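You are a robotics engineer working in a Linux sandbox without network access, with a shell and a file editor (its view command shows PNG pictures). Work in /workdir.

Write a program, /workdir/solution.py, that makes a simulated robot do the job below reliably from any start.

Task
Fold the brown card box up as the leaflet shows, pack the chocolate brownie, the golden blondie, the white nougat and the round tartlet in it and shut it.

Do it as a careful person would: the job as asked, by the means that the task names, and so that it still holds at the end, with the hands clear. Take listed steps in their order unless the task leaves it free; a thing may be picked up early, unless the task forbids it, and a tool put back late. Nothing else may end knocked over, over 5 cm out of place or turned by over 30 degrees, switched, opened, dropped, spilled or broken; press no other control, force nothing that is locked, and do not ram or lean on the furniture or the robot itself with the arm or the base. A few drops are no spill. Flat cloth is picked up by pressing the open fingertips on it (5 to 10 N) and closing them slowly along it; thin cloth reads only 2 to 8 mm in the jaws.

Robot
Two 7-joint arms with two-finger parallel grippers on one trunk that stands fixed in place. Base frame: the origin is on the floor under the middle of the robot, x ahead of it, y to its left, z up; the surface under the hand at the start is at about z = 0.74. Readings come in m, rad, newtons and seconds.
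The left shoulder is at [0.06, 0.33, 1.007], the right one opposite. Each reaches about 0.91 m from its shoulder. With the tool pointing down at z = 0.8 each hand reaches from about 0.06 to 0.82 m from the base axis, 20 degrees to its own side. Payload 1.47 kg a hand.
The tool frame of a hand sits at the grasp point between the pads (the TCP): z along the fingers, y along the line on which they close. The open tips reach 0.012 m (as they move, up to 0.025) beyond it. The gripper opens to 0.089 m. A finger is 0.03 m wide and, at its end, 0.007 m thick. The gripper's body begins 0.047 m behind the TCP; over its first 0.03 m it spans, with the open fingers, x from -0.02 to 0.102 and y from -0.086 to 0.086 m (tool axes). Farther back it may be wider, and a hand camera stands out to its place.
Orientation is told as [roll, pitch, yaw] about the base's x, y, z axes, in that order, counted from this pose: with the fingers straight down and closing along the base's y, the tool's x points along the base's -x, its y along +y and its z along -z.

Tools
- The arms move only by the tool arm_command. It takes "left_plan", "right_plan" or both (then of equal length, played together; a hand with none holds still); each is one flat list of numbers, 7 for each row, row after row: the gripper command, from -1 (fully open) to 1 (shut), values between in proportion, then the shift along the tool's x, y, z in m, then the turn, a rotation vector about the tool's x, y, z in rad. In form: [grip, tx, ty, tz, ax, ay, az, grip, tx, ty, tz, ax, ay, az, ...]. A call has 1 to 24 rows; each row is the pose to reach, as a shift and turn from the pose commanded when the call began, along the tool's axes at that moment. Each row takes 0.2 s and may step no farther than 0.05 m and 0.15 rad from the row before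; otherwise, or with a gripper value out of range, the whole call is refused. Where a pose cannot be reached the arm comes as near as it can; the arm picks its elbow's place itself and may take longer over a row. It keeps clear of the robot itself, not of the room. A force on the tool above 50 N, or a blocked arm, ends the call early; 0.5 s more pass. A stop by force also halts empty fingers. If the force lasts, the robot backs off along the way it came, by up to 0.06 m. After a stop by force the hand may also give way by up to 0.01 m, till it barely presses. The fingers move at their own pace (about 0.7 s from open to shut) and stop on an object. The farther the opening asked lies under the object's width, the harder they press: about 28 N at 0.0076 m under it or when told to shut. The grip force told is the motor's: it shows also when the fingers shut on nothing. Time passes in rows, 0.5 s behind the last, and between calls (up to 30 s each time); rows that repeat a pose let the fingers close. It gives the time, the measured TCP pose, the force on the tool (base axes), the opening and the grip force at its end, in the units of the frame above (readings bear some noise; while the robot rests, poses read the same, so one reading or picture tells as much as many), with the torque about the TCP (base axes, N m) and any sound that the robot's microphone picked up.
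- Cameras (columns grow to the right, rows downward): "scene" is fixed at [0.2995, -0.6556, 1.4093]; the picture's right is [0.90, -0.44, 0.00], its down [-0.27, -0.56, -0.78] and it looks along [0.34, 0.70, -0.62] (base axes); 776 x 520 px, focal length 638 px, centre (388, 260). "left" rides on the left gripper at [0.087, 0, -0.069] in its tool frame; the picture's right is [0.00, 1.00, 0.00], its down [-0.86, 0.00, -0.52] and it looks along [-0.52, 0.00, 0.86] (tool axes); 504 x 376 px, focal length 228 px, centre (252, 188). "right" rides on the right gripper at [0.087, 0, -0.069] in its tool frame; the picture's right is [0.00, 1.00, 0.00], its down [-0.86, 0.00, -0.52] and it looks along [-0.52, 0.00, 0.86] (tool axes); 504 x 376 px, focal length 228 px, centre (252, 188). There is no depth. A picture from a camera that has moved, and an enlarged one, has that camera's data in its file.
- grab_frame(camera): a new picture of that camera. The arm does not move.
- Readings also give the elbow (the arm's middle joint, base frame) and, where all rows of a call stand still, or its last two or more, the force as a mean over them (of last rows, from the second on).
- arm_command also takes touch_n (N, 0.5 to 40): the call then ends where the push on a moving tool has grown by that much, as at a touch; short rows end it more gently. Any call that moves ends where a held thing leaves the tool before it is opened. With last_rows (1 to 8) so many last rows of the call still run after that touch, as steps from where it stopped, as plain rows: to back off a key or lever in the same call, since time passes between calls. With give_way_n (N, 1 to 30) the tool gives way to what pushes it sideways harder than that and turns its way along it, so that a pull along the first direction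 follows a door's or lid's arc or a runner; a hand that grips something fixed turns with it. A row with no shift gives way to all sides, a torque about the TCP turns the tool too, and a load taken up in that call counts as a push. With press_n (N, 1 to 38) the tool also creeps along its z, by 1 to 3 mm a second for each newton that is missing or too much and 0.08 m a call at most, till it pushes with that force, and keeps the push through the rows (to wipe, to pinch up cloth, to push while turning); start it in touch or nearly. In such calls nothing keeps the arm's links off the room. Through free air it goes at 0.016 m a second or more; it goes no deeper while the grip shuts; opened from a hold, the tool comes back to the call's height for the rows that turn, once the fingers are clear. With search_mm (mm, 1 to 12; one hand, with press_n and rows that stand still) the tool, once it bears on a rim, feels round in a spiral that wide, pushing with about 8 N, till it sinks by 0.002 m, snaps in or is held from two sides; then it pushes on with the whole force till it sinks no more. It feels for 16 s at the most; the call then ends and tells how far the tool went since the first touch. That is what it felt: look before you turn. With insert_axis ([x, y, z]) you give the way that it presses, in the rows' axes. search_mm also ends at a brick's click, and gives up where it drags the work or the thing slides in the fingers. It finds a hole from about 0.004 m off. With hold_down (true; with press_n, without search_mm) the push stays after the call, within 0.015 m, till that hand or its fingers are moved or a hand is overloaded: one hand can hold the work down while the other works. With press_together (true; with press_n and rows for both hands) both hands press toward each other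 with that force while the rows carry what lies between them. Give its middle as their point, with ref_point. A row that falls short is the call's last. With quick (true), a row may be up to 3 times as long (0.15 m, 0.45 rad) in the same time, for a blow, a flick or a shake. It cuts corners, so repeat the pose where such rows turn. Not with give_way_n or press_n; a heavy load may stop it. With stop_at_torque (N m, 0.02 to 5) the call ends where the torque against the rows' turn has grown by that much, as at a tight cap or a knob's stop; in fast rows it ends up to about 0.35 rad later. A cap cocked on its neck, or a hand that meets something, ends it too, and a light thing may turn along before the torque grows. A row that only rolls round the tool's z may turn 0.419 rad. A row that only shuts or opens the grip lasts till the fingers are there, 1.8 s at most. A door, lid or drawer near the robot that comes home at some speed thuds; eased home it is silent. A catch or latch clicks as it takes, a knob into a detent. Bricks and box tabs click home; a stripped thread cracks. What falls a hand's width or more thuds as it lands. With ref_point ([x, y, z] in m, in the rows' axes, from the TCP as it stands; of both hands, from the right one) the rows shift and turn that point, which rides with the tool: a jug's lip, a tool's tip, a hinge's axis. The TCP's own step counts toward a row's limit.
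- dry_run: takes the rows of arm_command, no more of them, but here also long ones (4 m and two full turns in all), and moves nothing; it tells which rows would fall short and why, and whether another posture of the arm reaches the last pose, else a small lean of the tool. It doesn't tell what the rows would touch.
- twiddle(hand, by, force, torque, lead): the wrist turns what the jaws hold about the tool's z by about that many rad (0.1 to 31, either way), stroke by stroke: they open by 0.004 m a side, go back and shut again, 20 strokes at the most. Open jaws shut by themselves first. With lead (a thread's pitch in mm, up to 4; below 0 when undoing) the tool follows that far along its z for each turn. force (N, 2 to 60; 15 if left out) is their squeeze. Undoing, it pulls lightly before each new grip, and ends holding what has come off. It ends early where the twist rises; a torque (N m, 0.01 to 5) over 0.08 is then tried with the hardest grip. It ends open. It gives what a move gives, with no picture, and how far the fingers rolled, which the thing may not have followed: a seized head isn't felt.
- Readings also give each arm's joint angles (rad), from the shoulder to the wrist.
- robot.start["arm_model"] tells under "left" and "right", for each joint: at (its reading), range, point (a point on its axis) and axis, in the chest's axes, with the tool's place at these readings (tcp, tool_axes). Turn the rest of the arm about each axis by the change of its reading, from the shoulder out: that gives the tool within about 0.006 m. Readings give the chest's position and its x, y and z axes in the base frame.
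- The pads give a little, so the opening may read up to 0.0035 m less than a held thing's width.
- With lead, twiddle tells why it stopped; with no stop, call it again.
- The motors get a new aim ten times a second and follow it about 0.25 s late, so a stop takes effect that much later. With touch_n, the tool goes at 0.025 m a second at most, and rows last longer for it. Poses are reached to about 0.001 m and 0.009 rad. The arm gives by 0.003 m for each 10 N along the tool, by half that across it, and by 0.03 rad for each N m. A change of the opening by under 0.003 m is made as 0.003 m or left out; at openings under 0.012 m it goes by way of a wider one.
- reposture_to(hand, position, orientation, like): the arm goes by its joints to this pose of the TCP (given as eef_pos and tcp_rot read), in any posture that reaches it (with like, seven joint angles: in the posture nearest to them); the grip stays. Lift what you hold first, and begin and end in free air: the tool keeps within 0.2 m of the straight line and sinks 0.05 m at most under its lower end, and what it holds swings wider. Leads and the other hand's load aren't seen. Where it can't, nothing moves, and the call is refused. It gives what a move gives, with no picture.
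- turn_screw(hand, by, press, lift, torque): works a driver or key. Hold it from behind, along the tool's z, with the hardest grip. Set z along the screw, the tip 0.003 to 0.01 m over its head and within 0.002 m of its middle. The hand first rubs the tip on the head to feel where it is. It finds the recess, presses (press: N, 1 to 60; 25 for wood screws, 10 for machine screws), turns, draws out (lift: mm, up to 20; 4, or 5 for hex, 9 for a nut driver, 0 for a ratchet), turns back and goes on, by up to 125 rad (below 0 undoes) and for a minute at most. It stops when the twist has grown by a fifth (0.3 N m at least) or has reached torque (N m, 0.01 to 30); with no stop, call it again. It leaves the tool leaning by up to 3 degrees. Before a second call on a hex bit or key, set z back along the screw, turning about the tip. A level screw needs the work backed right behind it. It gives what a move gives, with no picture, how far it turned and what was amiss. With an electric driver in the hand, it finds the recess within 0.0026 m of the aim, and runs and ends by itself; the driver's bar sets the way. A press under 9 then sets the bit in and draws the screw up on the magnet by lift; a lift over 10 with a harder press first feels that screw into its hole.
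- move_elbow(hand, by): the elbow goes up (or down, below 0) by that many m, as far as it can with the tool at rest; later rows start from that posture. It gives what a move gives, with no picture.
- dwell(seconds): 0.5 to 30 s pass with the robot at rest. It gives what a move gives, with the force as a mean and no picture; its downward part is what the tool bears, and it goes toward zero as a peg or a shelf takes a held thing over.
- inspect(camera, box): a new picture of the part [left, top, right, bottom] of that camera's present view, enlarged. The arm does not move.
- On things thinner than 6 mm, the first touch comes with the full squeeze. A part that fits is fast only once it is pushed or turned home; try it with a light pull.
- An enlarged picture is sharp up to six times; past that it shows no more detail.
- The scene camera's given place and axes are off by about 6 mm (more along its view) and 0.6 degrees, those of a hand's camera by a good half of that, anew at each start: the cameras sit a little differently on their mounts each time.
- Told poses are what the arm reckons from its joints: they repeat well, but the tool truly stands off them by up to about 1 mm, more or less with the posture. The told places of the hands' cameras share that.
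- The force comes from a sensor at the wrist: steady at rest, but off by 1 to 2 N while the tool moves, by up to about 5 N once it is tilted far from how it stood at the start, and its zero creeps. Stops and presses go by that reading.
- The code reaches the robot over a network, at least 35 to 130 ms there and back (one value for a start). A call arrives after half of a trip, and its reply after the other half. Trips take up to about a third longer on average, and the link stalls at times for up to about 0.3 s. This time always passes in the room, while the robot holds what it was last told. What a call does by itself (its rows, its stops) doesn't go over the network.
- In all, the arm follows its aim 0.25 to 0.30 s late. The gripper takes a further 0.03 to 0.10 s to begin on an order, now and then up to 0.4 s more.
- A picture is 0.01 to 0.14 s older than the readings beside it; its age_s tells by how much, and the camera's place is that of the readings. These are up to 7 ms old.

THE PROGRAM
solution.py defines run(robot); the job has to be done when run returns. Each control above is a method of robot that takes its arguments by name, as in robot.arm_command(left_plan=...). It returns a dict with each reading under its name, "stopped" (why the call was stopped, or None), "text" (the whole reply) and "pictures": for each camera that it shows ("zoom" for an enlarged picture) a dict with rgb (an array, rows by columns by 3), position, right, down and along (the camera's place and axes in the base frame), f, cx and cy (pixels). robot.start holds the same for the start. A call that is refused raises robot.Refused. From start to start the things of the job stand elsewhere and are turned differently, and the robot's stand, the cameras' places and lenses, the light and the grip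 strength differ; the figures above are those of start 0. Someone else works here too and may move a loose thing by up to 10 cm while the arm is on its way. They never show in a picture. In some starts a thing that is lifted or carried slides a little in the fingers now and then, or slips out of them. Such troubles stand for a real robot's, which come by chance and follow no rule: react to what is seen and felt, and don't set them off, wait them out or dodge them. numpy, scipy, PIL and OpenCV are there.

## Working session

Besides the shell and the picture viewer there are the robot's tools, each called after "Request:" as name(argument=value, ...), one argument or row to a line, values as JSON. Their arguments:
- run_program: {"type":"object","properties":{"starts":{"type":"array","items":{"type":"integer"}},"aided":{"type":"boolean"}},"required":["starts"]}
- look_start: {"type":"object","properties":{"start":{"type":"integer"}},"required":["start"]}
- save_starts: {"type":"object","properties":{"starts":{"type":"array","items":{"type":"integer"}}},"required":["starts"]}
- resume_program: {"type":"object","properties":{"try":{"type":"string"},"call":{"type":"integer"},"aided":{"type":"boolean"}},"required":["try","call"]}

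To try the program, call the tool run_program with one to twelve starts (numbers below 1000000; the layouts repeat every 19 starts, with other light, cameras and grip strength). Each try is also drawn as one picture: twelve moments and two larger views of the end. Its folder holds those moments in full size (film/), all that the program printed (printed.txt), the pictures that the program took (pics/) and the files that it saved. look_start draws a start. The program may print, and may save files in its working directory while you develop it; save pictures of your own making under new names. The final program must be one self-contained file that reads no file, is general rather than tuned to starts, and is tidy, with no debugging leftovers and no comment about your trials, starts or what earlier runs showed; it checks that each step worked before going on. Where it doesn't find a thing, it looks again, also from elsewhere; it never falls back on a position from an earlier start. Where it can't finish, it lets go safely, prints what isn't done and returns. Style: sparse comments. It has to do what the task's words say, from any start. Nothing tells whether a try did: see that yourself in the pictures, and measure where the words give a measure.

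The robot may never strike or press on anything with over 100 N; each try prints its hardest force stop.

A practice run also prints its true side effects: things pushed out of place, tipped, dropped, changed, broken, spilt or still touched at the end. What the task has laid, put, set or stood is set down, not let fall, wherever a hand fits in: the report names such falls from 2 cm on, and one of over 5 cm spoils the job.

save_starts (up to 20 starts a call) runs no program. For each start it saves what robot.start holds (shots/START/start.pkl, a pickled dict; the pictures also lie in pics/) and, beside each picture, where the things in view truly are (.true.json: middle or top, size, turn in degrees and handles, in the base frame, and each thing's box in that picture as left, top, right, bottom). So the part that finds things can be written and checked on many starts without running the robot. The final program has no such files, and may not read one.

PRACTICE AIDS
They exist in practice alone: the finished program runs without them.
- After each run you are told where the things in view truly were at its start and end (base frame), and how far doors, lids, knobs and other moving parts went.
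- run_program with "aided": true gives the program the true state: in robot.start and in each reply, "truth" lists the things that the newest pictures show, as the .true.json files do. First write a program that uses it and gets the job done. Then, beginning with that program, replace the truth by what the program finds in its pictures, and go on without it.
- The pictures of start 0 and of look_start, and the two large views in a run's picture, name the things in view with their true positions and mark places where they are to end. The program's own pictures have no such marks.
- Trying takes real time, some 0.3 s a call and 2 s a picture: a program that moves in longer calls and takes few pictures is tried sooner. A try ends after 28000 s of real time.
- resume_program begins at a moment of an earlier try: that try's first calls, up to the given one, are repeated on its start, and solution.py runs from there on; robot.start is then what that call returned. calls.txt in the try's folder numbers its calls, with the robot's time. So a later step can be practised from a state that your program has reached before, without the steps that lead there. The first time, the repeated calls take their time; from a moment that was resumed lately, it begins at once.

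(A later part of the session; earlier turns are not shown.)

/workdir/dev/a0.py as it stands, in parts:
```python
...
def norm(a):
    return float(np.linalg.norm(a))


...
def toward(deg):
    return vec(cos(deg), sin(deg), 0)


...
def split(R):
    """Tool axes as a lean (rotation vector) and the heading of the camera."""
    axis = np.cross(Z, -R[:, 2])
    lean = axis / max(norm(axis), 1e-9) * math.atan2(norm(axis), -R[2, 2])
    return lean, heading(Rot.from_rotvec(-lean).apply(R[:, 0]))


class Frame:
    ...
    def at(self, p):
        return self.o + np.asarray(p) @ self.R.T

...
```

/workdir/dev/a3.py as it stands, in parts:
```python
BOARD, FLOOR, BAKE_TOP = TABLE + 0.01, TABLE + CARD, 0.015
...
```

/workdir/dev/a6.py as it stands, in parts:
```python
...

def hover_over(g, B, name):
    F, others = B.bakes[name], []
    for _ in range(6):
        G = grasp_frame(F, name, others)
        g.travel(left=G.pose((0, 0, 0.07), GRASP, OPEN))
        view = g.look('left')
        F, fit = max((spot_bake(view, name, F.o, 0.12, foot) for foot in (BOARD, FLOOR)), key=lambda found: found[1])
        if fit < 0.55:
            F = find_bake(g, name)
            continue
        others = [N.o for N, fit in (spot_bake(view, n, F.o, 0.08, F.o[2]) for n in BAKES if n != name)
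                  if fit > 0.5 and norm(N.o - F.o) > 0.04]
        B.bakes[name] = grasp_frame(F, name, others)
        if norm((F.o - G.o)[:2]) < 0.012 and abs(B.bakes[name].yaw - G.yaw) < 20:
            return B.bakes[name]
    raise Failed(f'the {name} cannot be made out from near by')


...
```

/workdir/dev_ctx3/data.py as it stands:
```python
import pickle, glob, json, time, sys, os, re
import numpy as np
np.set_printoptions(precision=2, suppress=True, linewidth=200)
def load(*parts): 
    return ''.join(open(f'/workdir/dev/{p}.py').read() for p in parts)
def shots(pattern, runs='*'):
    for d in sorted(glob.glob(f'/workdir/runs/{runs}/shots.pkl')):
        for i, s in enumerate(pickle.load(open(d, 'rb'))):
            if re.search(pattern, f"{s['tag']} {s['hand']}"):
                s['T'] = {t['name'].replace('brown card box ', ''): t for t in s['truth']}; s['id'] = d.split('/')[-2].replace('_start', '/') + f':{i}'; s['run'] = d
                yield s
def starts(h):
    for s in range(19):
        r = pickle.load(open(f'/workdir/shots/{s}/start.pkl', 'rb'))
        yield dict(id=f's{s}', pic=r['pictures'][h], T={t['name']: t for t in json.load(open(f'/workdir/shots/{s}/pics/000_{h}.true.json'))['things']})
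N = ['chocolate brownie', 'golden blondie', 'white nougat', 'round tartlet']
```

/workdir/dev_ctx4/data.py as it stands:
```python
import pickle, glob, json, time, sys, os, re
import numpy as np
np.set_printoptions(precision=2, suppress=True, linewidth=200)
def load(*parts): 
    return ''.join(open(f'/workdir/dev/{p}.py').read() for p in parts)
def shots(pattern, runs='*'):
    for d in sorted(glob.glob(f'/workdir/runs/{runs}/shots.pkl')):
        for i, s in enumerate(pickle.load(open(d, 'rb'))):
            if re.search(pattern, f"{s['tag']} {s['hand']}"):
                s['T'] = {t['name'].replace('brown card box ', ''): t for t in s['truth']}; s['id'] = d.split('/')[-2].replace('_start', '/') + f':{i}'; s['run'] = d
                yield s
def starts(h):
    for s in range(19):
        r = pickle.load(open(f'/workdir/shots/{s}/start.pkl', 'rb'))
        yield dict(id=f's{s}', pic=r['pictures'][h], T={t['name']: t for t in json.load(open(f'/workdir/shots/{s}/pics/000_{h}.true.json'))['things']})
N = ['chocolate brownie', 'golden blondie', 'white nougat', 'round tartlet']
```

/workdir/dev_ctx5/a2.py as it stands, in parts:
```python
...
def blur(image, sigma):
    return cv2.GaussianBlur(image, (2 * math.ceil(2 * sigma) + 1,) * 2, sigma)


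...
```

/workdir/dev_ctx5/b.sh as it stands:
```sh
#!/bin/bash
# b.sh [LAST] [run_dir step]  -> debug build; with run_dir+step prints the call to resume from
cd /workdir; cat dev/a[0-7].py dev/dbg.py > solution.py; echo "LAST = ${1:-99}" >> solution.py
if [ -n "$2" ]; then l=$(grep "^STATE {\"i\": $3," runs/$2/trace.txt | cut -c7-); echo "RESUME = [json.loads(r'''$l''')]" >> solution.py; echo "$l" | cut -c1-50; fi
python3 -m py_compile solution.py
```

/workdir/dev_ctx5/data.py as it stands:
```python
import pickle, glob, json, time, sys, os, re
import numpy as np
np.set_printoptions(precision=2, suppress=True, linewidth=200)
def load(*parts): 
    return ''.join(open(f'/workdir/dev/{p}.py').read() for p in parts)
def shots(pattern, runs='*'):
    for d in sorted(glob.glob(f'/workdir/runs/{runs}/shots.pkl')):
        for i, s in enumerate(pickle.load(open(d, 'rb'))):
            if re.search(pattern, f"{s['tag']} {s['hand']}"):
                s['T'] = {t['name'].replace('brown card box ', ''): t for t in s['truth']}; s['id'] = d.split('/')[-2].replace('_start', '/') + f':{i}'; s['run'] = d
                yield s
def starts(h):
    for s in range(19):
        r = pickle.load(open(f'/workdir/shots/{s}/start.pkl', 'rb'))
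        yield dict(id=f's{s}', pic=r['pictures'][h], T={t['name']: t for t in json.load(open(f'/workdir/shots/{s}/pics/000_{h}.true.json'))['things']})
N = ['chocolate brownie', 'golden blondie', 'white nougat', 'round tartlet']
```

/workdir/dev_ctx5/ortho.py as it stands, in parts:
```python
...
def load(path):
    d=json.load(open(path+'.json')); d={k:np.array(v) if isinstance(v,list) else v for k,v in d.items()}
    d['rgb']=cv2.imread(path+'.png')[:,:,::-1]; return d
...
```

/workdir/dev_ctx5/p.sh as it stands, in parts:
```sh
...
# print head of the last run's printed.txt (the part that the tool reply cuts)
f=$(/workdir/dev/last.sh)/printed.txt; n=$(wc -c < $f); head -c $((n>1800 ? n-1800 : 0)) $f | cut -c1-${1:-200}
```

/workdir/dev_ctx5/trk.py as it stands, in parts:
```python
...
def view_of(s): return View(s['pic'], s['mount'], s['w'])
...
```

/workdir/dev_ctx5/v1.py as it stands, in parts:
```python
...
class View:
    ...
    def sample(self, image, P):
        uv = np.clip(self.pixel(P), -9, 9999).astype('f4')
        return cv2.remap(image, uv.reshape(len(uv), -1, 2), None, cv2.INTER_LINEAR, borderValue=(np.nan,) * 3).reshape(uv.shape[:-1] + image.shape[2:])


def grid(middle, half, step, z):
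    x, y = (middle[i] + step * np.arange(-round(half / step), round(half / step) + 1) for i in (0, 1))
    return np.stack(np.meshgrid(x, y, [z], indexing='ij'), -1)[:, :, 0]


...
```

```bash
cd /workdir && python3 - <<'E'
import pickle,cv2,numpy as np
ims=[]
for d,i in (('055_start6',42),('055_start6',41),('055_start14',43),('055_start14',37),('055_start14',34),('055_start14',38)):
    s=pickle.load(open(f'/workdir/runs/{d}/shots.pkl','rb'))[i]; im=s['pic']['rgb'][...,::-1].copy(); cv2.putText(im,f"{d[4:]} {i} {s['tag'][:16]}",(4,14),0,0.5,(0,0,255),1); ims.append(cv2.resize(im,(420,313),interpolation=cv2.INTER_AREA))
cv2.imwrite('/workdir/view/o.png',np.vstack([np.hstack(ims[:3]),np.hstack(ims[3:])]))
E
grep -E "^==|locate|FAIL|gauge lid" runs/055_start14/trace.txt | sed -n '/== 6/,$p' | cut -c1-100 | sed -E 's/view_box:[0-9]+<//'
```

```text
== 6 bending the lid up call 201 t=352 fw=89 iw=91 lbe=93 lfe=90 ls=89 rbe=95 rfe=90 rs=89 wt=88 [0.
   locate bend_flaps:1068 off 3.8 err [-0.6 -0.3] -0.2 f0.39
   WRONG locate 1 0.39
   locate bend_flaps:1091 off 1.8 err [-1.6  0.2] -0.0 f0.41
== 7 packing the chocolate brownie call 253 t=479 bw=39 fw=89 iw=94 lbe=93 lfe=90 llw=54 ls=89 lf=70
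   locate pack_bake:1161 off 1.1 err [-1.1 -0.1] -0.2 f0.35
   WRONG locate 2 0.35
== 8 packing the golden blondie call 272 t=508 bw=39 fw=89 iw=94 lbe=93 lfe=90 llw=54 ls=89 lf=70 rb
   locate pack_bake:1161 off 0.9 err [-0.2 -0.5] -0.2 f0.27
   WRONG locate 1 0.27
FAIL the box is not to be seen
   locate pack_bake:1161 off 0.5 err [-1.6 -0.5] -0.2 f0.41
== 9 packing the white nougat call 331 t=602 bw=39 fw=89 iw=94 lbe=93 lfe=90 llw=54 ls=89 lf=70 rbe=
   locate pack_bake:1161 off 0.4 err [-1.2 -0.5] -0.2 f0.41
== 10 packing the round tartlet call 349 t=628 bw=39 fw=89 iw=94 lbe=93 lfe=90 llw=54 ls=89 lf=70 rb
   locate pack_bake:1161 off 0.6 err [-1.1 -0.1] -0.1 f0.42
== 11 shutting the lid call 367 t=655 bw=39 fw=89 iw=94 lbe=93 lfe=90 llw=54 ls=89 lf=70 rbe=95 rfe=
   locate wings_in:1201 off 0.4 err [-1.  0.] 0.0 f0.34
   WRONG locate 1 0.34
FAIL the box is not to be seen
   locate wings_in:1201 off 0.7 err [-0.8 -0.5] 0.1 f0.36
   WRONG locate 1 0.36
   locate wings_in:1220 off 3.9 err [-0.4 -0.9] -0.2 f0.33
   WRONG locate 1 0.33
FAIL the box is not to be seen
   locate approach:686 off 3.6 err [-0.1 -0.9] -0.4 f0.36
   WRONG locate 2 0.36
   locate tuck_in:1250 off 7.5 err [-0.7  8.7] -0.2 f0.55
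   WRONG locate 9 0.55
   gauge lid 89 true 93
== 12 taking the hands away call 455 t=811 bw=90 fw=89 iw=94 lbe=93 lfe=90 llw=88 ls=90 lid=93 lf=87
== 99 end call 458 t=817 bw=90 fw=89 iw=94 lbe=93 lfe=90 llw=88 ls=90 lid=93 lf=87 rbe=95 rfe=90 rlw
```

View /workdir/view/o.png

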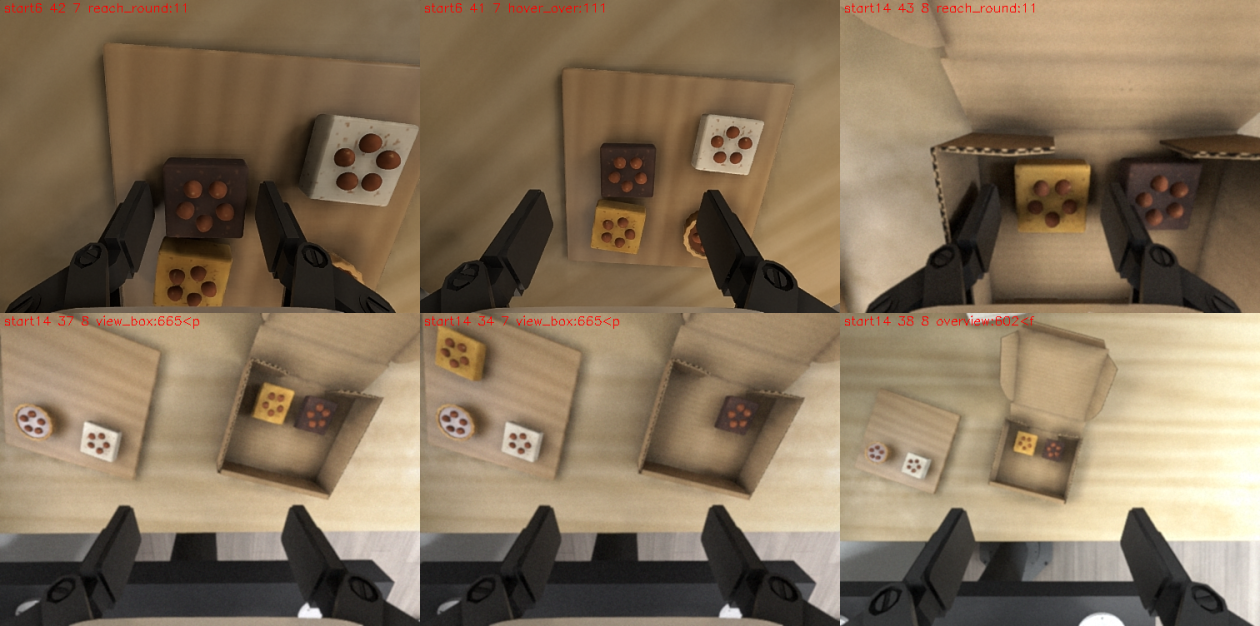

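```bash
cd /workdir && cat > /tmp/e3.py <<'E'
import sys; sys.path.insert(0,'/workdir/dev')
from trk import *
def top_view(view, F, half):
    return np.nan_to_num(view.sample(blur(view.grey, 1), F.at(grid((0, 0), half, 0.001, BAKE_TOP + 0.003))))
pos, neg = [], []
for run in ('052*','054*','055*'):
    last=None
    for s in shots(r'hover_over|^\d+ reach_round', run):
        if 'hover_over' in s['tag']: last=s; continue
        name=N[int(s['tag'].split()[0])-7]; t=last['T'].get(name); u=s['T'].get(name) or s['seen'][name]
        if not t: continue
        F=Frame((*t['centre'][:2],t['centre'][2]-0.01),0); moved=norm(np.subtract(t['centre'],u['centre']))
        a=top_view(view_of(last),F,0.016); v=View(s['pic'],s['mount'])
        m=cv2.matchTemplate(top_view(v,F,0.022),a,cv2.TM_CCOEFF_NORMED)
        (pos if moved<0.004 else neg).append((round(float(m.max()),2),s['id'],name[-5:],round(moved*1000)))
        if moved<0.004:
            for d in (0.012,0.02,0.03,0.05):
                for ang in range(0,360,45):
                    m=cv2.matchTemplate(top_view(v,Frame(F.o+d*toward(ang),0),0.022),a,cv2.TM_CCOEFF_NORMED); neg.append((round(float(m.max()),2),s['id'],name[-5:],-round(d*1000)))
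print(len(pos),sorted(pos)[:10]); print([n for n in neg if n[3]>0])
for d in (-12,-20,-30,-50): print(d,np.percentile([n[0] for n in neg if n[3]==d],[50,90,99,100]))
E
python3 /tmp/e3.py; for s in 2 3 5 6 7 10 11 13 14 15 17 18; do echo -n "$s: "; awk '/^==/{printf "|"} /   locate/{printf "%s ", substr($NF,4,2)}' runs/055_start$s/trace.txt; echo; done; grep -h "WRONG" runs/055_start*/trace.txt | grep -v "locate [0-4] " | sort | uniq -c
```

```text
87 [(0.53, '055/10:42', 'ownie', 0), (0.54, '055/14:45', 'ondie', 0), (0.56, '052/16:34', 'ownie', 0), (0.56, '052/2:37', 'ownie', 0), (0.58, '052/4:34', 'ownie', 0), (0.59, '055/10:45', 'ondie', 0), (0.6, '055/15:34', 'ownie', 0), (0.61, '055/14:33', 'ownie', 0), (0.62, '055/14:43', 'ondie', 0), (0.63, '055/18:40', 'ondie', 0)]
[(0.09, '055/6:39', 'ownie', 31)]
-12 [0.29 0.46 0.55 0.71]
-20 [0.22 0.37 0.51 0.56]
-30 [0.17 0.32 0.45 0.53]
-50 [0.13 0.3  0.41 0.47]
2: ||83 |75 |73 |73 |67 |67 67 |63 |66 |65 |63 |66 56 76 ||
3: ||83 |84 |76 |81 ||79 69 |74 |72 |69 |73 |77 48 80 ||
5: ||84 |84 |80 |82 |85 |81 80 |79 |79 |78 |80 |86 62 84 ||
6: ||83 |85 |78 |81 |84 |71 80 ||
7: ||79 |78 |74 |79 ||69 55 |56 |54 |50 |56 |69 65 64 77 ||
10: ||85 |87 |67 |77 |73 74 |73 72 |74 |75 |72 |76 |70 59 78 ||
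11: ||77 |73 |70 |76 ||64 68 |70 |65 |65 |67 |66 55 78 ||
13: ||87 |73 |79 |74 ||70 58 |59 |60 |59 |58 |65 63 77 ||
14: ||80 |55 |51 |48 ||39 41 |35 |27 41 |41 |42 |34 36 33 36 55 ||
15: ||80 |75 |71 |66 ||68 51 |50 |53 |54 |53 |66 54 72 ||
17: ||82 |81 |73 |80 |81 |77 77 |74 |74 |76 |76 |74 48 81 ||
18: ||80 |80 |77 |79 ||80 82 |84 |82 83 |81 |82 |87 59 78 ||
      1    WRONG locate 9 0.55
```

```bash
cd /workdir && wc -l dev/a*.py dev/dbg.py && cat dev/b.sh && cat dev/a0.py dev/a1.py
```

```text
  276 dev/a0.py
   79 dev/a1.py
  163 dev/a2.py
   60 dev/a3.py
  202 dev/a4.py
  174 dev/a5.py
  301 dev/a6.py
   49 dev/a7.py
  109 dev/dbg.py
 1413 total
#!/bin/bash
# b.sh [LAST] [run_dir step]...  -> debug build; with run_dir+step prints the call to resume from
cd /workdir; cat dev/a[0-7].py dev/dbg.py > solution.py; echo "LAST = ${1:-99}" >> solution.py; shift
while [ -n "$1" ]; do l=$(grep "^STATE {\"i\": $2," runs/$1/trace.txt | cut -c7-); echo "RESUME.append(json.loads(r'''$l'''))" >> solution.py; echo "$l" | cut -c1-50; shift 2; done
python3 -m py_compile solution.py
"""Fold the card box from its flat blank, pack the four bakes in it and shut it."""
import math
import re
from contextlib import suppress

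import cv2
import numpy as np
from scipy.ndimage import maximum_filter1d
from scipy.optimize import least_squares
from scipy.spatial.transform import Rotation as Rot

X, Y, Z = np.eye(3)
TABLE = 0.74
DOWN = np.diag([-1.0, 1.0, -1.0])
OPEN = 0.0888
HALF_FINGER = 0.015
CAMERA = np.array([0.087, 0, -0.069])
HANDS = ('left', 'right')
SHOULDER = {'left': (0.06, 0.33), 'right': (0.06, -0.33)}
STAY = (None, None, None)


class Failed(Exception):
    pass


# Geometry; all angles are in degrees.

def vec(*a):
    return np.array(a, float)


def norm(a):
    return float(np.linalg.norm(a))


def sin(deg):
    return math.sin(math.radians(deg))


def cos(deg):
    return math.cos(math.radians(deg))


def rot(axis, deg):
    return Rot.from_rotvec(axis / norm(axis) * math.radians(deg)).as_matrix()


def wrap(deg, about=0.0, period=360):
    return (deg - about + period / 2) % period - period / 2 + about


def heading(v):
    return math.degrees(math.atan2(v[1], v[0]))


def toward(deg):
    return vec(cos(deg), sin(deg), 0)


def shares(n):
    return np.arange(1, n + 1) / n


def tip_reach(w):
    """How far the fingertips stand beyond the grasp point at an opening."""
    return float(np.interp(w, [0, 0.02, 0.04, 0.05, 0.06, 0.075, OPEN],
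                           [0.0245, 0.0252, 0.0245, 0.0232, 0.0215, 0.0178, 0.0130]))


def upright(camera):
    """Tool axes with the fingers down and the camera toward a heading."""
    return rot(Z, camera + 180) @ DOWN


def lean_to(direction, deg):
    """The turn that tips the hand's back from the vertical toward a level direction."""
    return rot(np.cross(Z, direction), deg)


def split(R):
    """Tool axes as a lean (rotation vector) and the heading of the camera."""
    axis = np.cross(Z, -R[:, 2])
    lean = axis / max(norm(axis), 1e-9) * math.atan2(norm(axis), -R[2, 2])
    return lean, heading(Rot.from_rotvec(-lean).apply(R[:, 0]))


class Frame:
    def __init__(self, origin, yaw):
        self.put(origin, yaw)

    def put(self, origin, yaw):
        self.o, self.yaw, self.R = np.array(origin, float), yaw, rot(Z, yaw)

    def at(self, p):
        return self.o + np.asarray(p) @ self.R.T

    def local(self, p):
        return (p - self.o) @ self.R

    def pose(self, tip, R, w, pad=None):
        """The hand pose that puts the middle of the tips, or the pad edge of the finger toward `pad`, at `tip`."""
        p = np.asarray(tip, float) - R[:, 2] * tip_reach(w)
        if pad is not None:
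            p = p - R[:, 1] * math.copysign(w / 2, R[:, 1] @ pad)
        return self.at(p), self.R @ R, w


def pinned(point, place, yaw, tip=0.0):
    """The frame that has its own `point` at `place`, tipped about its x axis."""
    F = Frame(place, yaw)
    F.R = F.R @ rot(X, tip)
    F.o = F.at(-point)
    return F


# The arms

class Rig:
    """Both arms, driven by ways: lists of (position, axes, opening) in the base frame, None for no change."""

    def __init__(self, robot):
        self.robot, self.last, self.clicks = robot, robot.start, 0
        self.cmd = {h: [*self.pose(h), self.width(h)] for h in HANDS}
        self.mount = {h: np.zeros(6) for h in HANDS}

    def pose(self, h):
        return np.array(self.last[h + '_eef_pos']), Rot.from_euler('xyz', self.last[h + '_tcp_rot']).as_matrix() @ DOWN

    def force(self, h):
        return np.array(self.last[h + '_ft_force'])

    def width(self, h):
        return self.last[h + '_grip_width']

    def squeeze(self, h):
        return self.last[h + '_grip_force']

    def holds(self, h):
        if self.squeeze(h) < 1:
            self.wait(0.5)
        return self.squeeze(h) >= 1

    def sync(self, h):
        self.cmd[h][:2] = self.pose(h)

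    def rows(self, h, way, step):
        p, R, w = self.cmd[h]
        out = []
        for q, S, v in way:
            q, S, v = p if q is None else q, R if S is None else S, w if v is None else v
            turn = Rot.from_matrix(R.T @ S).as_rotvec()
            for t in shares(max(1, math.ceil(max(norm(q - p) / step, norm(turn) / 0.14) - 1e-6))):
                out.append((p + (q - p) * t, R @ Rot.from_rotvec(turn * t).as_matrix(), w + (v - w) * t))
            p, R, w = q, S, v
        return out

    def plan(self, h, rows):
        p, R, _ = self.cmd[h]
        return [float(x) for q, S, w in rows
                for x in (np.clip(1 - 2 * w / OPEN, -1, 1), *(R.T @ (q - p)), *Rot.from_matrix(R.T @ S).as_rotvec())]

    def go(self, ways, step=0.04, holding=False, **options):
        """Play the ways of one or both hands; true if a touch that was asked for ended them."""
        for _ in range(60):
            if holding and not all(map(self.holds, ways)):
                raise Failed('a thing has slipped out of the fingers')
            plans = {h: self.rows(h, way, step) for h, way in ways.items()}
            wide = any(np.trace(self.cmd[h][1].T @ row[1]) < -0.7 for h in plans for row in plans[h][:24])
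            n = min(max(map(len, plans.values())), 18 if wide else 24)
            part = {h: (rows + rows[-1:] * n)[:n] for h, rows in plans.items()}
            self.last = self.robot.arm_command(**{h + '_plan': self.plan(h, rows) for h, rows in part.items()}, **options)
            text, why, short = self.last['text'], self.last['stopped'], 0
            self.clicks += sum(line.count('click') for line in text.splitlines() if line.startswith('heard'))
            row = re.search(r'row (\d+)', why or '')
            n = min(n, int(row.group(1))) if row else n
            for h, rows in part.items():
                self.cmd[h] = list(rows[n - 1])
                if why or h + ' hand out of reach' in text:
                    self.sync(h)
                    short = max(short, norm(self.cmd[h][0] - rows[-1][0]))
            if why and 'left the tool' not in why:
                if 'touch_n' in options:
                    return True
                raise Failed('a hand has run into something')
            if not why and all(len(rows) <= n for rows in plans.values()):
                if short > 0.012:
                    raise Failed('an arm does not reach')
                return False
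            ways = {h: rows[n:] or rows[-1:] for h, rows in plans.items()}
        raise Failed('a move does not come to its end')

    def move(self, h, *way, **options):
        return self.go({h: way}, **options)

    def shift(self, h, d, **options):
        return self.move(h, (self.cmd[h][0] + d, None, None), **options)

    def swing(self, h, goal):
        """A straight way to a pose, rolling the way round that the wrist has room for."""
        (p, R, w), (q, S, v) = self.cmd[h], goal
        (lean0, turn0), (lean1, turn1) = split(R), split(S)
        roll = math.degrees(self.last[h + '_joint angles'][6]) * (1 if h == 'left' else -1)
        turn0 = wrap(turn0, heading(p[:2] - SHOULDER[h]) + roll)
        turn1 = wrap(turn1, heading(q[:2] - SHOULDER[h]))
        return [(p + (q - p) * t, Rot.from_rotvec(lean0 + (lean1 - lean0) * t).as_matrix() @ upright(turn0 + (turn1 - turn0) * t),
                 w + (v - w) * t) for t in shares(max(1, math.ceil(abs(turn1 - turn0) / 40)))]

    def travel(self, **goals):
        self.go({h: self.swing(h, goal) + [STAY] for h, goal in goals.items()})
        for h in goals:
            self.sync(h)

    def settle(self, **goals):
        """Travel through free air and take up the easy posture, out of which the arms wind themselves as they work."""
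        self.rise()
        with suppress(Failed):
            self.travel(**goals)
        for h, (p, R, _) in goals.items():
            with suppress(self.robot.Refused):
                self.reposture(h, p, R)

    def rise(self, height=0.2):
        low = [h for h in HANDS if self.pose(h)[0][2] < TABLE + height - 0.01]
        if low:
            with suppress(Failed):
                self.go({h: [(vec(*self.pose(h)[0][:2], TABLE + height), None, None)] for h in low}, step=0.025)

    def back_off(self, h):
        """Let go and draw the hand back along its fingers."""
        self.sync(h)
        p, R, _ = self.cmd[h]
        with suppress(Failed, self.robot.Refused):
            self.move(h, (None, None, min(OPEN, self.width(h) + 0.015)), STAY, STAY, (p - R[:, 2] * 0.06, None, None), step=0.015)

    def withdraw(self):
        for h in HANDS:
            self.back_off(h)
        self.rise()

    def stiffly(self, **goals):
        """Go to poses under load, making up for what the arms give."""
        self.go({h: [goal, STAY] for h, goal in goals.items()}, step=0.006)
        self.go({h: [(2 * p - self.pose(h)[0], None, None)] for h, (p, _, _) in goals.items()}, step=0.006)

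    def give(self, h, force):
        """How far the command has to lead the hand for it to push with `force`."""
        r = self.cmd[h][0] - (*SHOULDER[h], 1.007)
        along = r * (r @ force) / (r @ r)
        return 0.00035 * along + 0.0021 * (r @ r) * (force - along)

    def bear(self, h, force, zero, within=2.0):
        """With the hand in touch, bring its push to `force`; gives the push reached."""
        for _ in range(6):
            missing = force - (zero - self.force(h))
            if norm(missing) < within:
                break
            self.shift(h, 0.9 * self.give(h, missing), step=0.006)
        return zero - self.force(h)

    def wait(self, seconds):
        self.last = self.robot.dwell(seconds=seconds)

    def reposture(self, h, p, R):
        self.last = self.robot.reposture_to(hand=h, position=list(map(float, p)), like=[-0.5, 0.5, 0.8, 1.6, -0.4, 1.3, 0.0],
                                            orientation=Rot.from_matrix(R @ DOWN).as_euler('xyz').tolist())
        self.sync(h)

    def look(self, h):
        return View(self.robot.grab_frame(camera=h)['pictures'][h], self.mount[h], self.width(h))


def looking(target, camera, height, lean=0.0, w=OPEN):
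    """A hand pose whose camera stands `height` over `target` and shows it clear of the fingers."""
    R = lean_to(-toward(camera), lean) @ upright(camera)
    return target + height * (Z + toward(camera) * sin(16 - lean)) - R @ CAMERA, R, w


# The blank, in the frame of its base: x to the right, y toward the lid.

HALF_X, HALF_Y, EAR_Y, WALL, RIM, CARD = 0.0865, 0.0765, 0.0732, 0.045, 0.0068, 0.003
INNER, LID, LID_X, FLAP = 0.0455, 0.1433, 0.0822, 0.037
MIDDLE = vec(0, 0.06, 0)
TOE = vec(0, -HALF_Y - CARD / 2, 0)
OUTLINE = np.array([(s * x, y, 0) for s in (-1, 1)
                    for x, y in ((0.08, -0.176), (0.132, -0.131), (0.132, 0.126), (0.12, 0.24), (0.065, 0.302))])

# How a line looks: the contrast of a dark line, of a cut edge's dots or, below 0, of a change of shade
SCORE, CUT, CORNER = 0.04, 0.1, -0.08

# name: parent, middle of the crease, way out from it, length, half width
PANELS = {'front': (None, (0, -HALF_Y), -Y, WALL, 0.083),
          'rim': ('front', (0, -HALF_Y - WALL), -Y, RIM, 0.083),
          'inner': ('rim', (0, -HALF_Y - WALL - RIM), -Y, INNER, 0.08),
          'back': (None, (0, HALF_Y), Y, WALL, 0.083),
          'lid': ('back', (0, HALF_Y + WALL), Y, LID, LID_X),
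          'tuck': ('lid', (0, HALF_Y + WALL + LID), Y, FLAP, 0.076),
          **{('side', s): (None, (s * HALF_X, 0), s * X, WALL, 0.074) for s in (-1, 1)},
          **{('wing', s): ('lid', (s * LID_X, 0.2), s * X, FLAP, 0.055) for s in (-1, 1)},
          **{('ear', s, e): (('side', s), (s * (HALF_X + WALL / 2), e * EAR_Y), e * Y, 0.055, 0.02)
             for s in (-1, 1) for e in (-1, 1)}}


def unfold(folds):
    """Each panel's crease middle, way out, way along the crease and inward normal."""
    moved, out = {None: (np.eye(3), np.zeros(3))}, {}
    for name, (parent, middle, way, _, _) in PANELS.items():
        (R, t), hinge, axis = moved[parent], vec(*middle, CARD / 2), np.cross(way, Z)
        S = R @ rot(axis, folds.get(name, 0))
        moved[name] = S, R @ hinge + t - S @ hinge
        out[name] = R @ hinge + t, S @ way, S @ axis, S @ Z
    return out


def strokes(middle, along, half, look):
    n = max(1, round(half / 0.009))
    return [np.r_[middle + along * half * u, along, look] for u in (2 * np.arange(n) + 1) / n - 1]


def edge_lines(folds, name):
    """Strokes on the cut edge that is on top of a side wall or an ear, else on the outside of a panel's crease."""
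    panels, (parent, _, _, length, half) = unfold(folds), PANELS[name]
    hinge, way, along, normal = panels[name]
    if name[0] == 'side':
        return strokes(hinge + way * (length - 0.0005), along, half, CUT)
    if name[0] == 'ear':
        return strokes(hinge + way * 0.022 + panels[parent][1] * 0.0201, way, 0.014, CUT) * 2
    corner = normal + (panels[parent][3] if parent else Z)
    return strokes(hinge - corner / norm(corner) * 0.0018, along, half - 0.004, CORNER)


def box_lines(folds):
    """Short strokes (place, direction, look) on the parts whose place is certain."""
    out = []
    for name, (hinge, way, along, normal) in unfold(folds).items():
        if not folds.get(name) and normal[2] > 0.99 and name not in ('rim', 'inner'):
            line = strokes(hinge + normal * CARD / 2, along, PANELS[name][4] - 0.003, SCORE)
            out += [s for s in line if name != 'front' or not 0.022 < abs(s[0]) < 0.068]
    raised = [name for name in folds if name[0] in ('side', 'ear') and folds[name] > 70]
    if 'front' in folds:
        raised += ['front', 'rim', 'inner'] + ['back', 'lid', 'tuck'] * ('lid' in folds)
    out += [line for name in raised for line in edge_lines(folds, name)]
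    return np.array(out)


def unhidden(lines, folds, eye):
    """Which strokes no raised panel hides from a point."""
    P, seen = lines[:, :3], np.ones(len(lines), bool)
    for name, (hinge, way, along, normal) in unfold(folds).items():
        if hinge[2] + way[2] * 0.01 > CARD:
            t = (hinge - P) @ normal / ((eye - P) @ normal)
            hit = P + t[:, None] * (eye - P) - hinge
            u, v = hit @ way, hit @ along
            seen &= ~((t > 0) & (t < 1) & (u > -0.001) & (u < PANELS[name][3] - 0.001) & (np.abs(v) < PANELS[name][4]))
    return seen
```

```bash
cd /workdir && cat dev/a2.py dev/a3.py
```

```text
# Seeing

FINE = 0.0004


class View:
    def __init__(self, picture, mount=np.zeros(6), opening=None):
        self.f, self.middle = picture['f'], vec(picture['cx'], picture['cy']) - 0.5
        self.told = np.array(picture['position']), np.column_stack([picture[k] for k in ('right', 'down', 'along')])
        self.remount(mount)
        self.colour = np.log(np.asarray(picture['rgb'], 'f4') + 10)
        if opening is not None:
            self.colour[self.fingers(opening)] = np.nan
        self.grey = self.colour.mean(2)

    def remount(self, mount):
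        p, R = self.told
        self.p, self.R = p + R @ mount[:3], R @ Rot.from_rotvec(mount[3:]).as_matrix()

    def fingers(self, w):
        mask, axes = np.zeros(self.colour.shape[:2], 'u1'), np.array([(0, 1, 0), (-0.857, 0, -0.515), (-0.515, 0, 0.857)])
        for s in (-1, 1):
            corners = [(x, s * (w / 2 + y), tip_reach(w) + z) for x in (-0.02, 0.02)
                       for y, z in ((-0.004, 0.003), (0.011, 0.003), (0.026, -0.046), (-0.004, -0.075), (0.06, -0.075))]
            q = (corners - CAMERA) @ axes.T
            cv2.fillConvexPoly(mask, cv2.convexHull((q[:, :2] / q[:, 2:] * self.f + self.middle).astype('i4')), 1)
        mask[-25:] = 1
        return mask > 0

    def pixel(self, P):
        q = (P - self.p) @ self.R
        return q[..., :2] / np.maximum(q[..., 2:], 1e-3) * self.f + self.middle

    def ray(self, uv):
        return np.concatenate([(uv - self.middle) / self.f, np.ones_like(uv[..., :1])], -1) @ self.R.T

    def sample(self, image, P):
        """The image's values at points of the room; NaN where it does not show them."""
        uv = np.clip(self.pixel(P), -9, 9999).astype('f4')
        values = cv2.remap(image, uv.reshape(len(uv), -1, 2), None, cv2.INTER_LINEAR, borderValue=(np.nan,) * 3)
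        return values.reshape(uv.shape[:-1] + image.shape[2:])


def grid(middle, half, step, z):
    x, y = (middle[i] + step * np.arange(-round(half / step), round(half / step) + 1) for i in (0, 1))
    return np.stack(np.meshgrid(x, y, [z], indexing='ij'), -1)[:, :, 0]


def blur(image, sigma):
    return cv2.GaussianBlur(image, (2 * math.ceil(2 * sigma) + 1,) * 2, sigma)


def search(view, folds, middle, half, yaws, step=0.003):
    """The place and turn, within `half` of `middle`, at which the most lines of the box show."""
    n, pad, lines = 2 * round(half / step) + 1, round(0.29 / step), box_lines(folds)
    layers, images = {}, (blur(view.grey, 0.7), -blur(np.abs(view.grey - blur(view.grey, 1.2)), 0.7))
    for z, cut in {(line[2].round(3), line[6] == CUT) for line in lines}:
        flat = blur(view.sample(images[int(cut)], grid(middle, (n // 2 + pad) * step, step, TABLE + z)), 0.8)
        layers[z, cut] = [np.nan_to_num(cv2.Sobel(flat, -1, i, j)) for i, j in ((0, 1), (1, 0), (0, 2), (1, 1), (2, 0))]
    best = -np.inf, None
    for yaw in yaws:
        F = Frame((*middle[:2], TABLE), yaw)
        total, shown = np.zeros((n, n), 'f4'), {}
        for line in lines[unhidden(lines, folds, F.local(view.p))] if folds else lines:
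            z, (a, b, _), look = line[2].round(3), F.R @ line[3:6], line[6]
            key = z, round(abs(line[3]), 1), look
            if key not in shown:
                x, y, xx, xy, yy = layers[z, look == CUT]
                ridge = (b * b - a * a) * (xx - yy) - 4 * a * b * xy if look > 0 else (abs(a * y - b * x) - abs(a * x + b * y)) / 4
                shown[key] = np.clip(ridge / (1.5 * abs(look)), -1, 1).astype('f4')
            i, j = np.round((F.R @ line[:3])[:2] / step).astype(int) + pad
            total += shown[key][i:i + n, j:j + n]
        i, j = np.unravel_index(total.argmax(), total.shape)
        if total[i, j] > best[0]:
            best = total[i, j], Frame(F.o + step * vec(i - n // 2, j - n // 2, 0), yaw)
    return best[1]


def evidence(view, B, lines, folds, gate):
    """The strokes in view, the directions across them, and how well a line shows at each offset up to `gate`."""
    P, T = B.at(lines[:, :3]), lines[:, 3:6] @ B.R.T
    N = np.cross(T, P - view.p)
    N /= np.linalg.norm(N, axis=1)[:, None]
    k, flank = round(gate / FINE), 11
    u, v = FINE * np.arange(-k - flank - 4, k + flank + 5), np.linspace(-0.008, 0.008, 17)
    strips = view.sample(view.grey, P[:, None, None] + u[:, None, None] * N[:, None, None] + v[:, None] * T[:, None, None])
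    profile = np.where(lines[:, 6:] == CUT, -np.abs(strips[..., 3:] - strips[..., :-3]).mean(2), strips.mean(2))
    smooth = np.lib.stride_tricks.sliding_window_view(profile, 9, 1) @ np.hanning(11)[1:-1] / 5
    at = lambda shift: smooth[:, flank + shift:flank + shift + 2 * k + 1]
    ridge = np.minimum((at(-flank) + at(flank)) / 2 - at(0), 4 * (np.minimum(at(-flank), at(flank)) - at(0)))
    strength = np.where(lines[:, 6:] > 0, ridge, np.abs(at(2) - at(-2))) / np.abs(lines[:, 6:])
    seen, strength = np.isfinite(strength[:, k]) & unhidden(lines, folds, B.local(view.p)), np.nan_to_num(strength)
    peaks = np.tanh(np.maximum(strength, 0)) * (strength == maximum_filter1d(strength, 9))
    spread = np.exp(-0.5 * (np.subtract.outer(*[np.arange(2 * k + 1)] * 2) * FINE / 0.0012) ** 2)
    return lines[seen], N[seen], (peaks[seen, None] * spread).max(2)


def nudged(B, x):
    return Frame(B.o + (x[0], x[1], 0), B.yaw + 300 * x[2])


def refine(views, B, folds):
    """The frame near B that lays the box's lines on those of the pictures, and how well they fit both ways (1 at most)."""
    lines = box_lines(folds)
    for half in (0.01, 0.002):
        moves = np.stack(np.meshgrid(*[np.linspace(-half, half, 17)] * 3), -1).reshape(-1, 3)
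        L, N, shown = map(np.concatenate, zip(*[evidence(view, B, lines, folds, 2 * half) for view in views]))
        effect = np.c_[N[:, :2], np.cross(B.at(L[:, :3]) - B.o, N)[:, 2] * math.radians(300)]
        offsets = np.round(moves @ effect.T / FINE).astype(int) + shown.shape[1] // 2
        fits = shown[np.arange(len(L)), np.clip(offsets, 0, shown.shape[1] - 1)]
        i = np.argmax(fits.sum(1) - np.sum((moves / 0.006) ** 2, 1))
        B, across = nudged(B, moves[i]), np.abs(L[:, 3]) > 0.7
    return B, min(fits[i, group].sum() / max(8, group.sum()) for group in (across, ~across))


def showing(views, B, folds, names):
    """How well the edges of the named panels show where these folds put them (1 at most)."""
    lines = np.array([line for name in names for line in edge_lines(folds, name)])
    shown = [evidence(view, B, lines, folds, 0.004)[2] for view in views]
    return sum(s[:, s.shape[1] // 2].sum() for s in shown) / max(len(lines), sum(map(len, shown)))


def gauge(views, B, name, angles, edges=None):
    """Note and give the fold at which a panel's edges show best; 0 if they show at none."""
    fit, angle = max((showing(views, B, {**B.folds, name: a}, edges or [name]), a) for a in angles)
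    B.folds[name] = angle if fit > 0.3 else 0
    return B.folds[name]


def matches(view, B, lines):
    """The strokes that show in the picture, and their pixels."""
    L, N, shown = evidence(view, B, lines, {}, 0.004)
    offsets, clear = FINE * (shown.argmax(1) - shown.shape[1] // 2), shown.max(1) > 0.5
    return L[clear], view.pixel(B.at(L[:, :3]) + N * offsets[:, None])[clear]


def misses(view, B, lines, uv):
    N = np.cross(lines[:, 3:6] @ B.R.T, view.ray(uv))
    return np.sum((B.at(lines[:, :3]) - view.p) * N, 1) / np.linalg.norm(N, axis=1)


def fit_mounts(views, B):
    """The blank's frame and how the cameras really sit, from (hand, view) pairs of the flat blank."""
    lines, found = box_lines({}), []
    for h, view in views:
        C, _ = refine([view], search(view, {}, B.o, 0.021, B.yaw + np.arange(-4, 5)), {})
        found.append((h, view, *matches(view, C, lines)))

    def mounts(x):
        return dict(zip(HANDS, x[3:].reshape(2, 6)))

    def off(x):
        for h, view, _, _ in found:
            view.remount(mounts(x)[h])
        return np.concatenate([misses(view, nudged(B, x), L, uv) for _, view, L, uv in found]
                              + [x[3:] * np.tile(np.repeat((0.15, 0.1), 3), 2)])

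    x = least_squares(off, np.zeros(15)).x
    x = least_squares(off, x, loss='cauchy', f_scale=0.001).x
    off(x)
    return nudged(B, x), mounts(x), min(np.mean(np.abs(misses(view, nudged(B, x), L, uv)) < 0.0013) for _, view, L, uv in found)


BOARD, FLOOR, BAKE_TOP = TABLE + 0.01, TABLE + CARD, 0.015
# name: width, round or not, the mix of log colours that is about 1 higher on its top than around it
BAKES = {'chocolate brownie': (0.048, False, (-0.8, -0.8, 0)),
         'golden blondie': (0.048, False, (1.5, 1.5, -3)),
         'white nougat': (0.048, False, (-1.3, 0, 2.1)),
         'round tartlet': (0.052, True, (0, -0.6, -0.6))}


def outline(is_round):
    """Points and outward normals on a square bake's edge, or on that of the tartlet's filling."""
    if is_round:
        N = np.array([toward(a) for a in range(0, 360, 18)])
        return 0.022 * N, N
    N = np.repeat([X, Y, -X, -Y], 5, 0)
    return 0.0237 * N + np.cross(Z, N) * np.tile(np.linspace(-0.018, 0.018, 5), 4)[:, None], N


def spot_bake(view, name, middle, half, foot=BOARD):
    """Where within `half` of `middle` a bake's outline fits best, and how well (1 at most)."""
    _, is_round, mix = BAKES[name]
    tone, (edge, normals), yaw = view.colour @ np.array(mix, 'f4'), outline(is_round), 0
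    pixel = norm(view.p - (*middle[:2], foot)) / view.f
    for half, step, turn in ((half, 0.004, 15), (0.004, 0.001, 3), (0.001, 0.00033, 1)):
        places, gap, fits = grid(middle, half, step, foot).reshape(-1, 1, 3), max(0.75 * step, 1.2 * pixel, 0.001), []
        soft = blur(tone, max(0.5, 0.5 * gap / pixel))
        for a in [0] if is_round else yaw + turn * np.arange(-3, 4):
            P, N = places + edge @ rot(Z, a).T, normals @ rot(Z, a).T
            P[..., 2] += BAKE_TOP * (is_round | (np.sum(N * (view.p - P), -1) < 0))
            score = np.tanh(2 * np.nan_to_num(view.sample(soft, P - N * gap) - view.sample(soft, P + N * gap))).mean(1)
            fits.append((score.max(), a, places[score.argmax(), 0]))
        score, yaw, middle = max(fits, key=lambda fit: fit[0])
    return Frame(middle, yaw), score


def free_depth(views):
    """The x of the table's near edge and of the leaflet's foot, where the wood's warm colour ends."""
    G = grid((0.55, -0.1), 0.42, 0.004, TABLE)
    a, b = (view.sample(blur(view.colour[..., 0] - view.colour[..., 2], 1), G) for view in views)
    warm = np.where(np.isnan(a), b, a)
    rows = np.array([np.median(row[np.isfinite(row)]) if np.isfinite(row).any() else np.nan for row in warm])
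    i = np.nanargmax((rows[4:] - rows[:-4])[:100]) + 2
    edge = G[i, 0, 0]
    pale = (warm < np.nanmedian(rows[i + 3:i + 60]) - 0.17) & (G[..., 1] < 0.02) & (G[..., 0] > edge + 0.45)
    far = G[pale.sum(1) > 8, 0, 0]
    return edge, far.min() if len(far) else edge + 0.53


def floor_view(view, B):
    """The colours in the box on the level of a bake's top, in steps of 2 mm."""
    return view.sample(blur(view.colour, 1), B.at(grid((0, 0), 0.08, 0.002, CARD + BAKE_TOP)))


def landed(before, after):
    """Where in the box a bake has come to lie, from the change of hue between two floor views; None if nothing has."""
    change = np.nan_to_num(after - before - np.nanmedian(after - before, (0, 1))).std(2)
    cover = cv2.blur(np.clip(change / 0.1, 0, 1).astype('f4'), (23, 23), borderType=cv2.BORDER_CONSTANT)
    i, j = np.unravel_index(cover.argmax(), cover.shape)
    return 0.002 * vec(i - 40, j - 40, 0) if cover.max() > 0.5 else None
```

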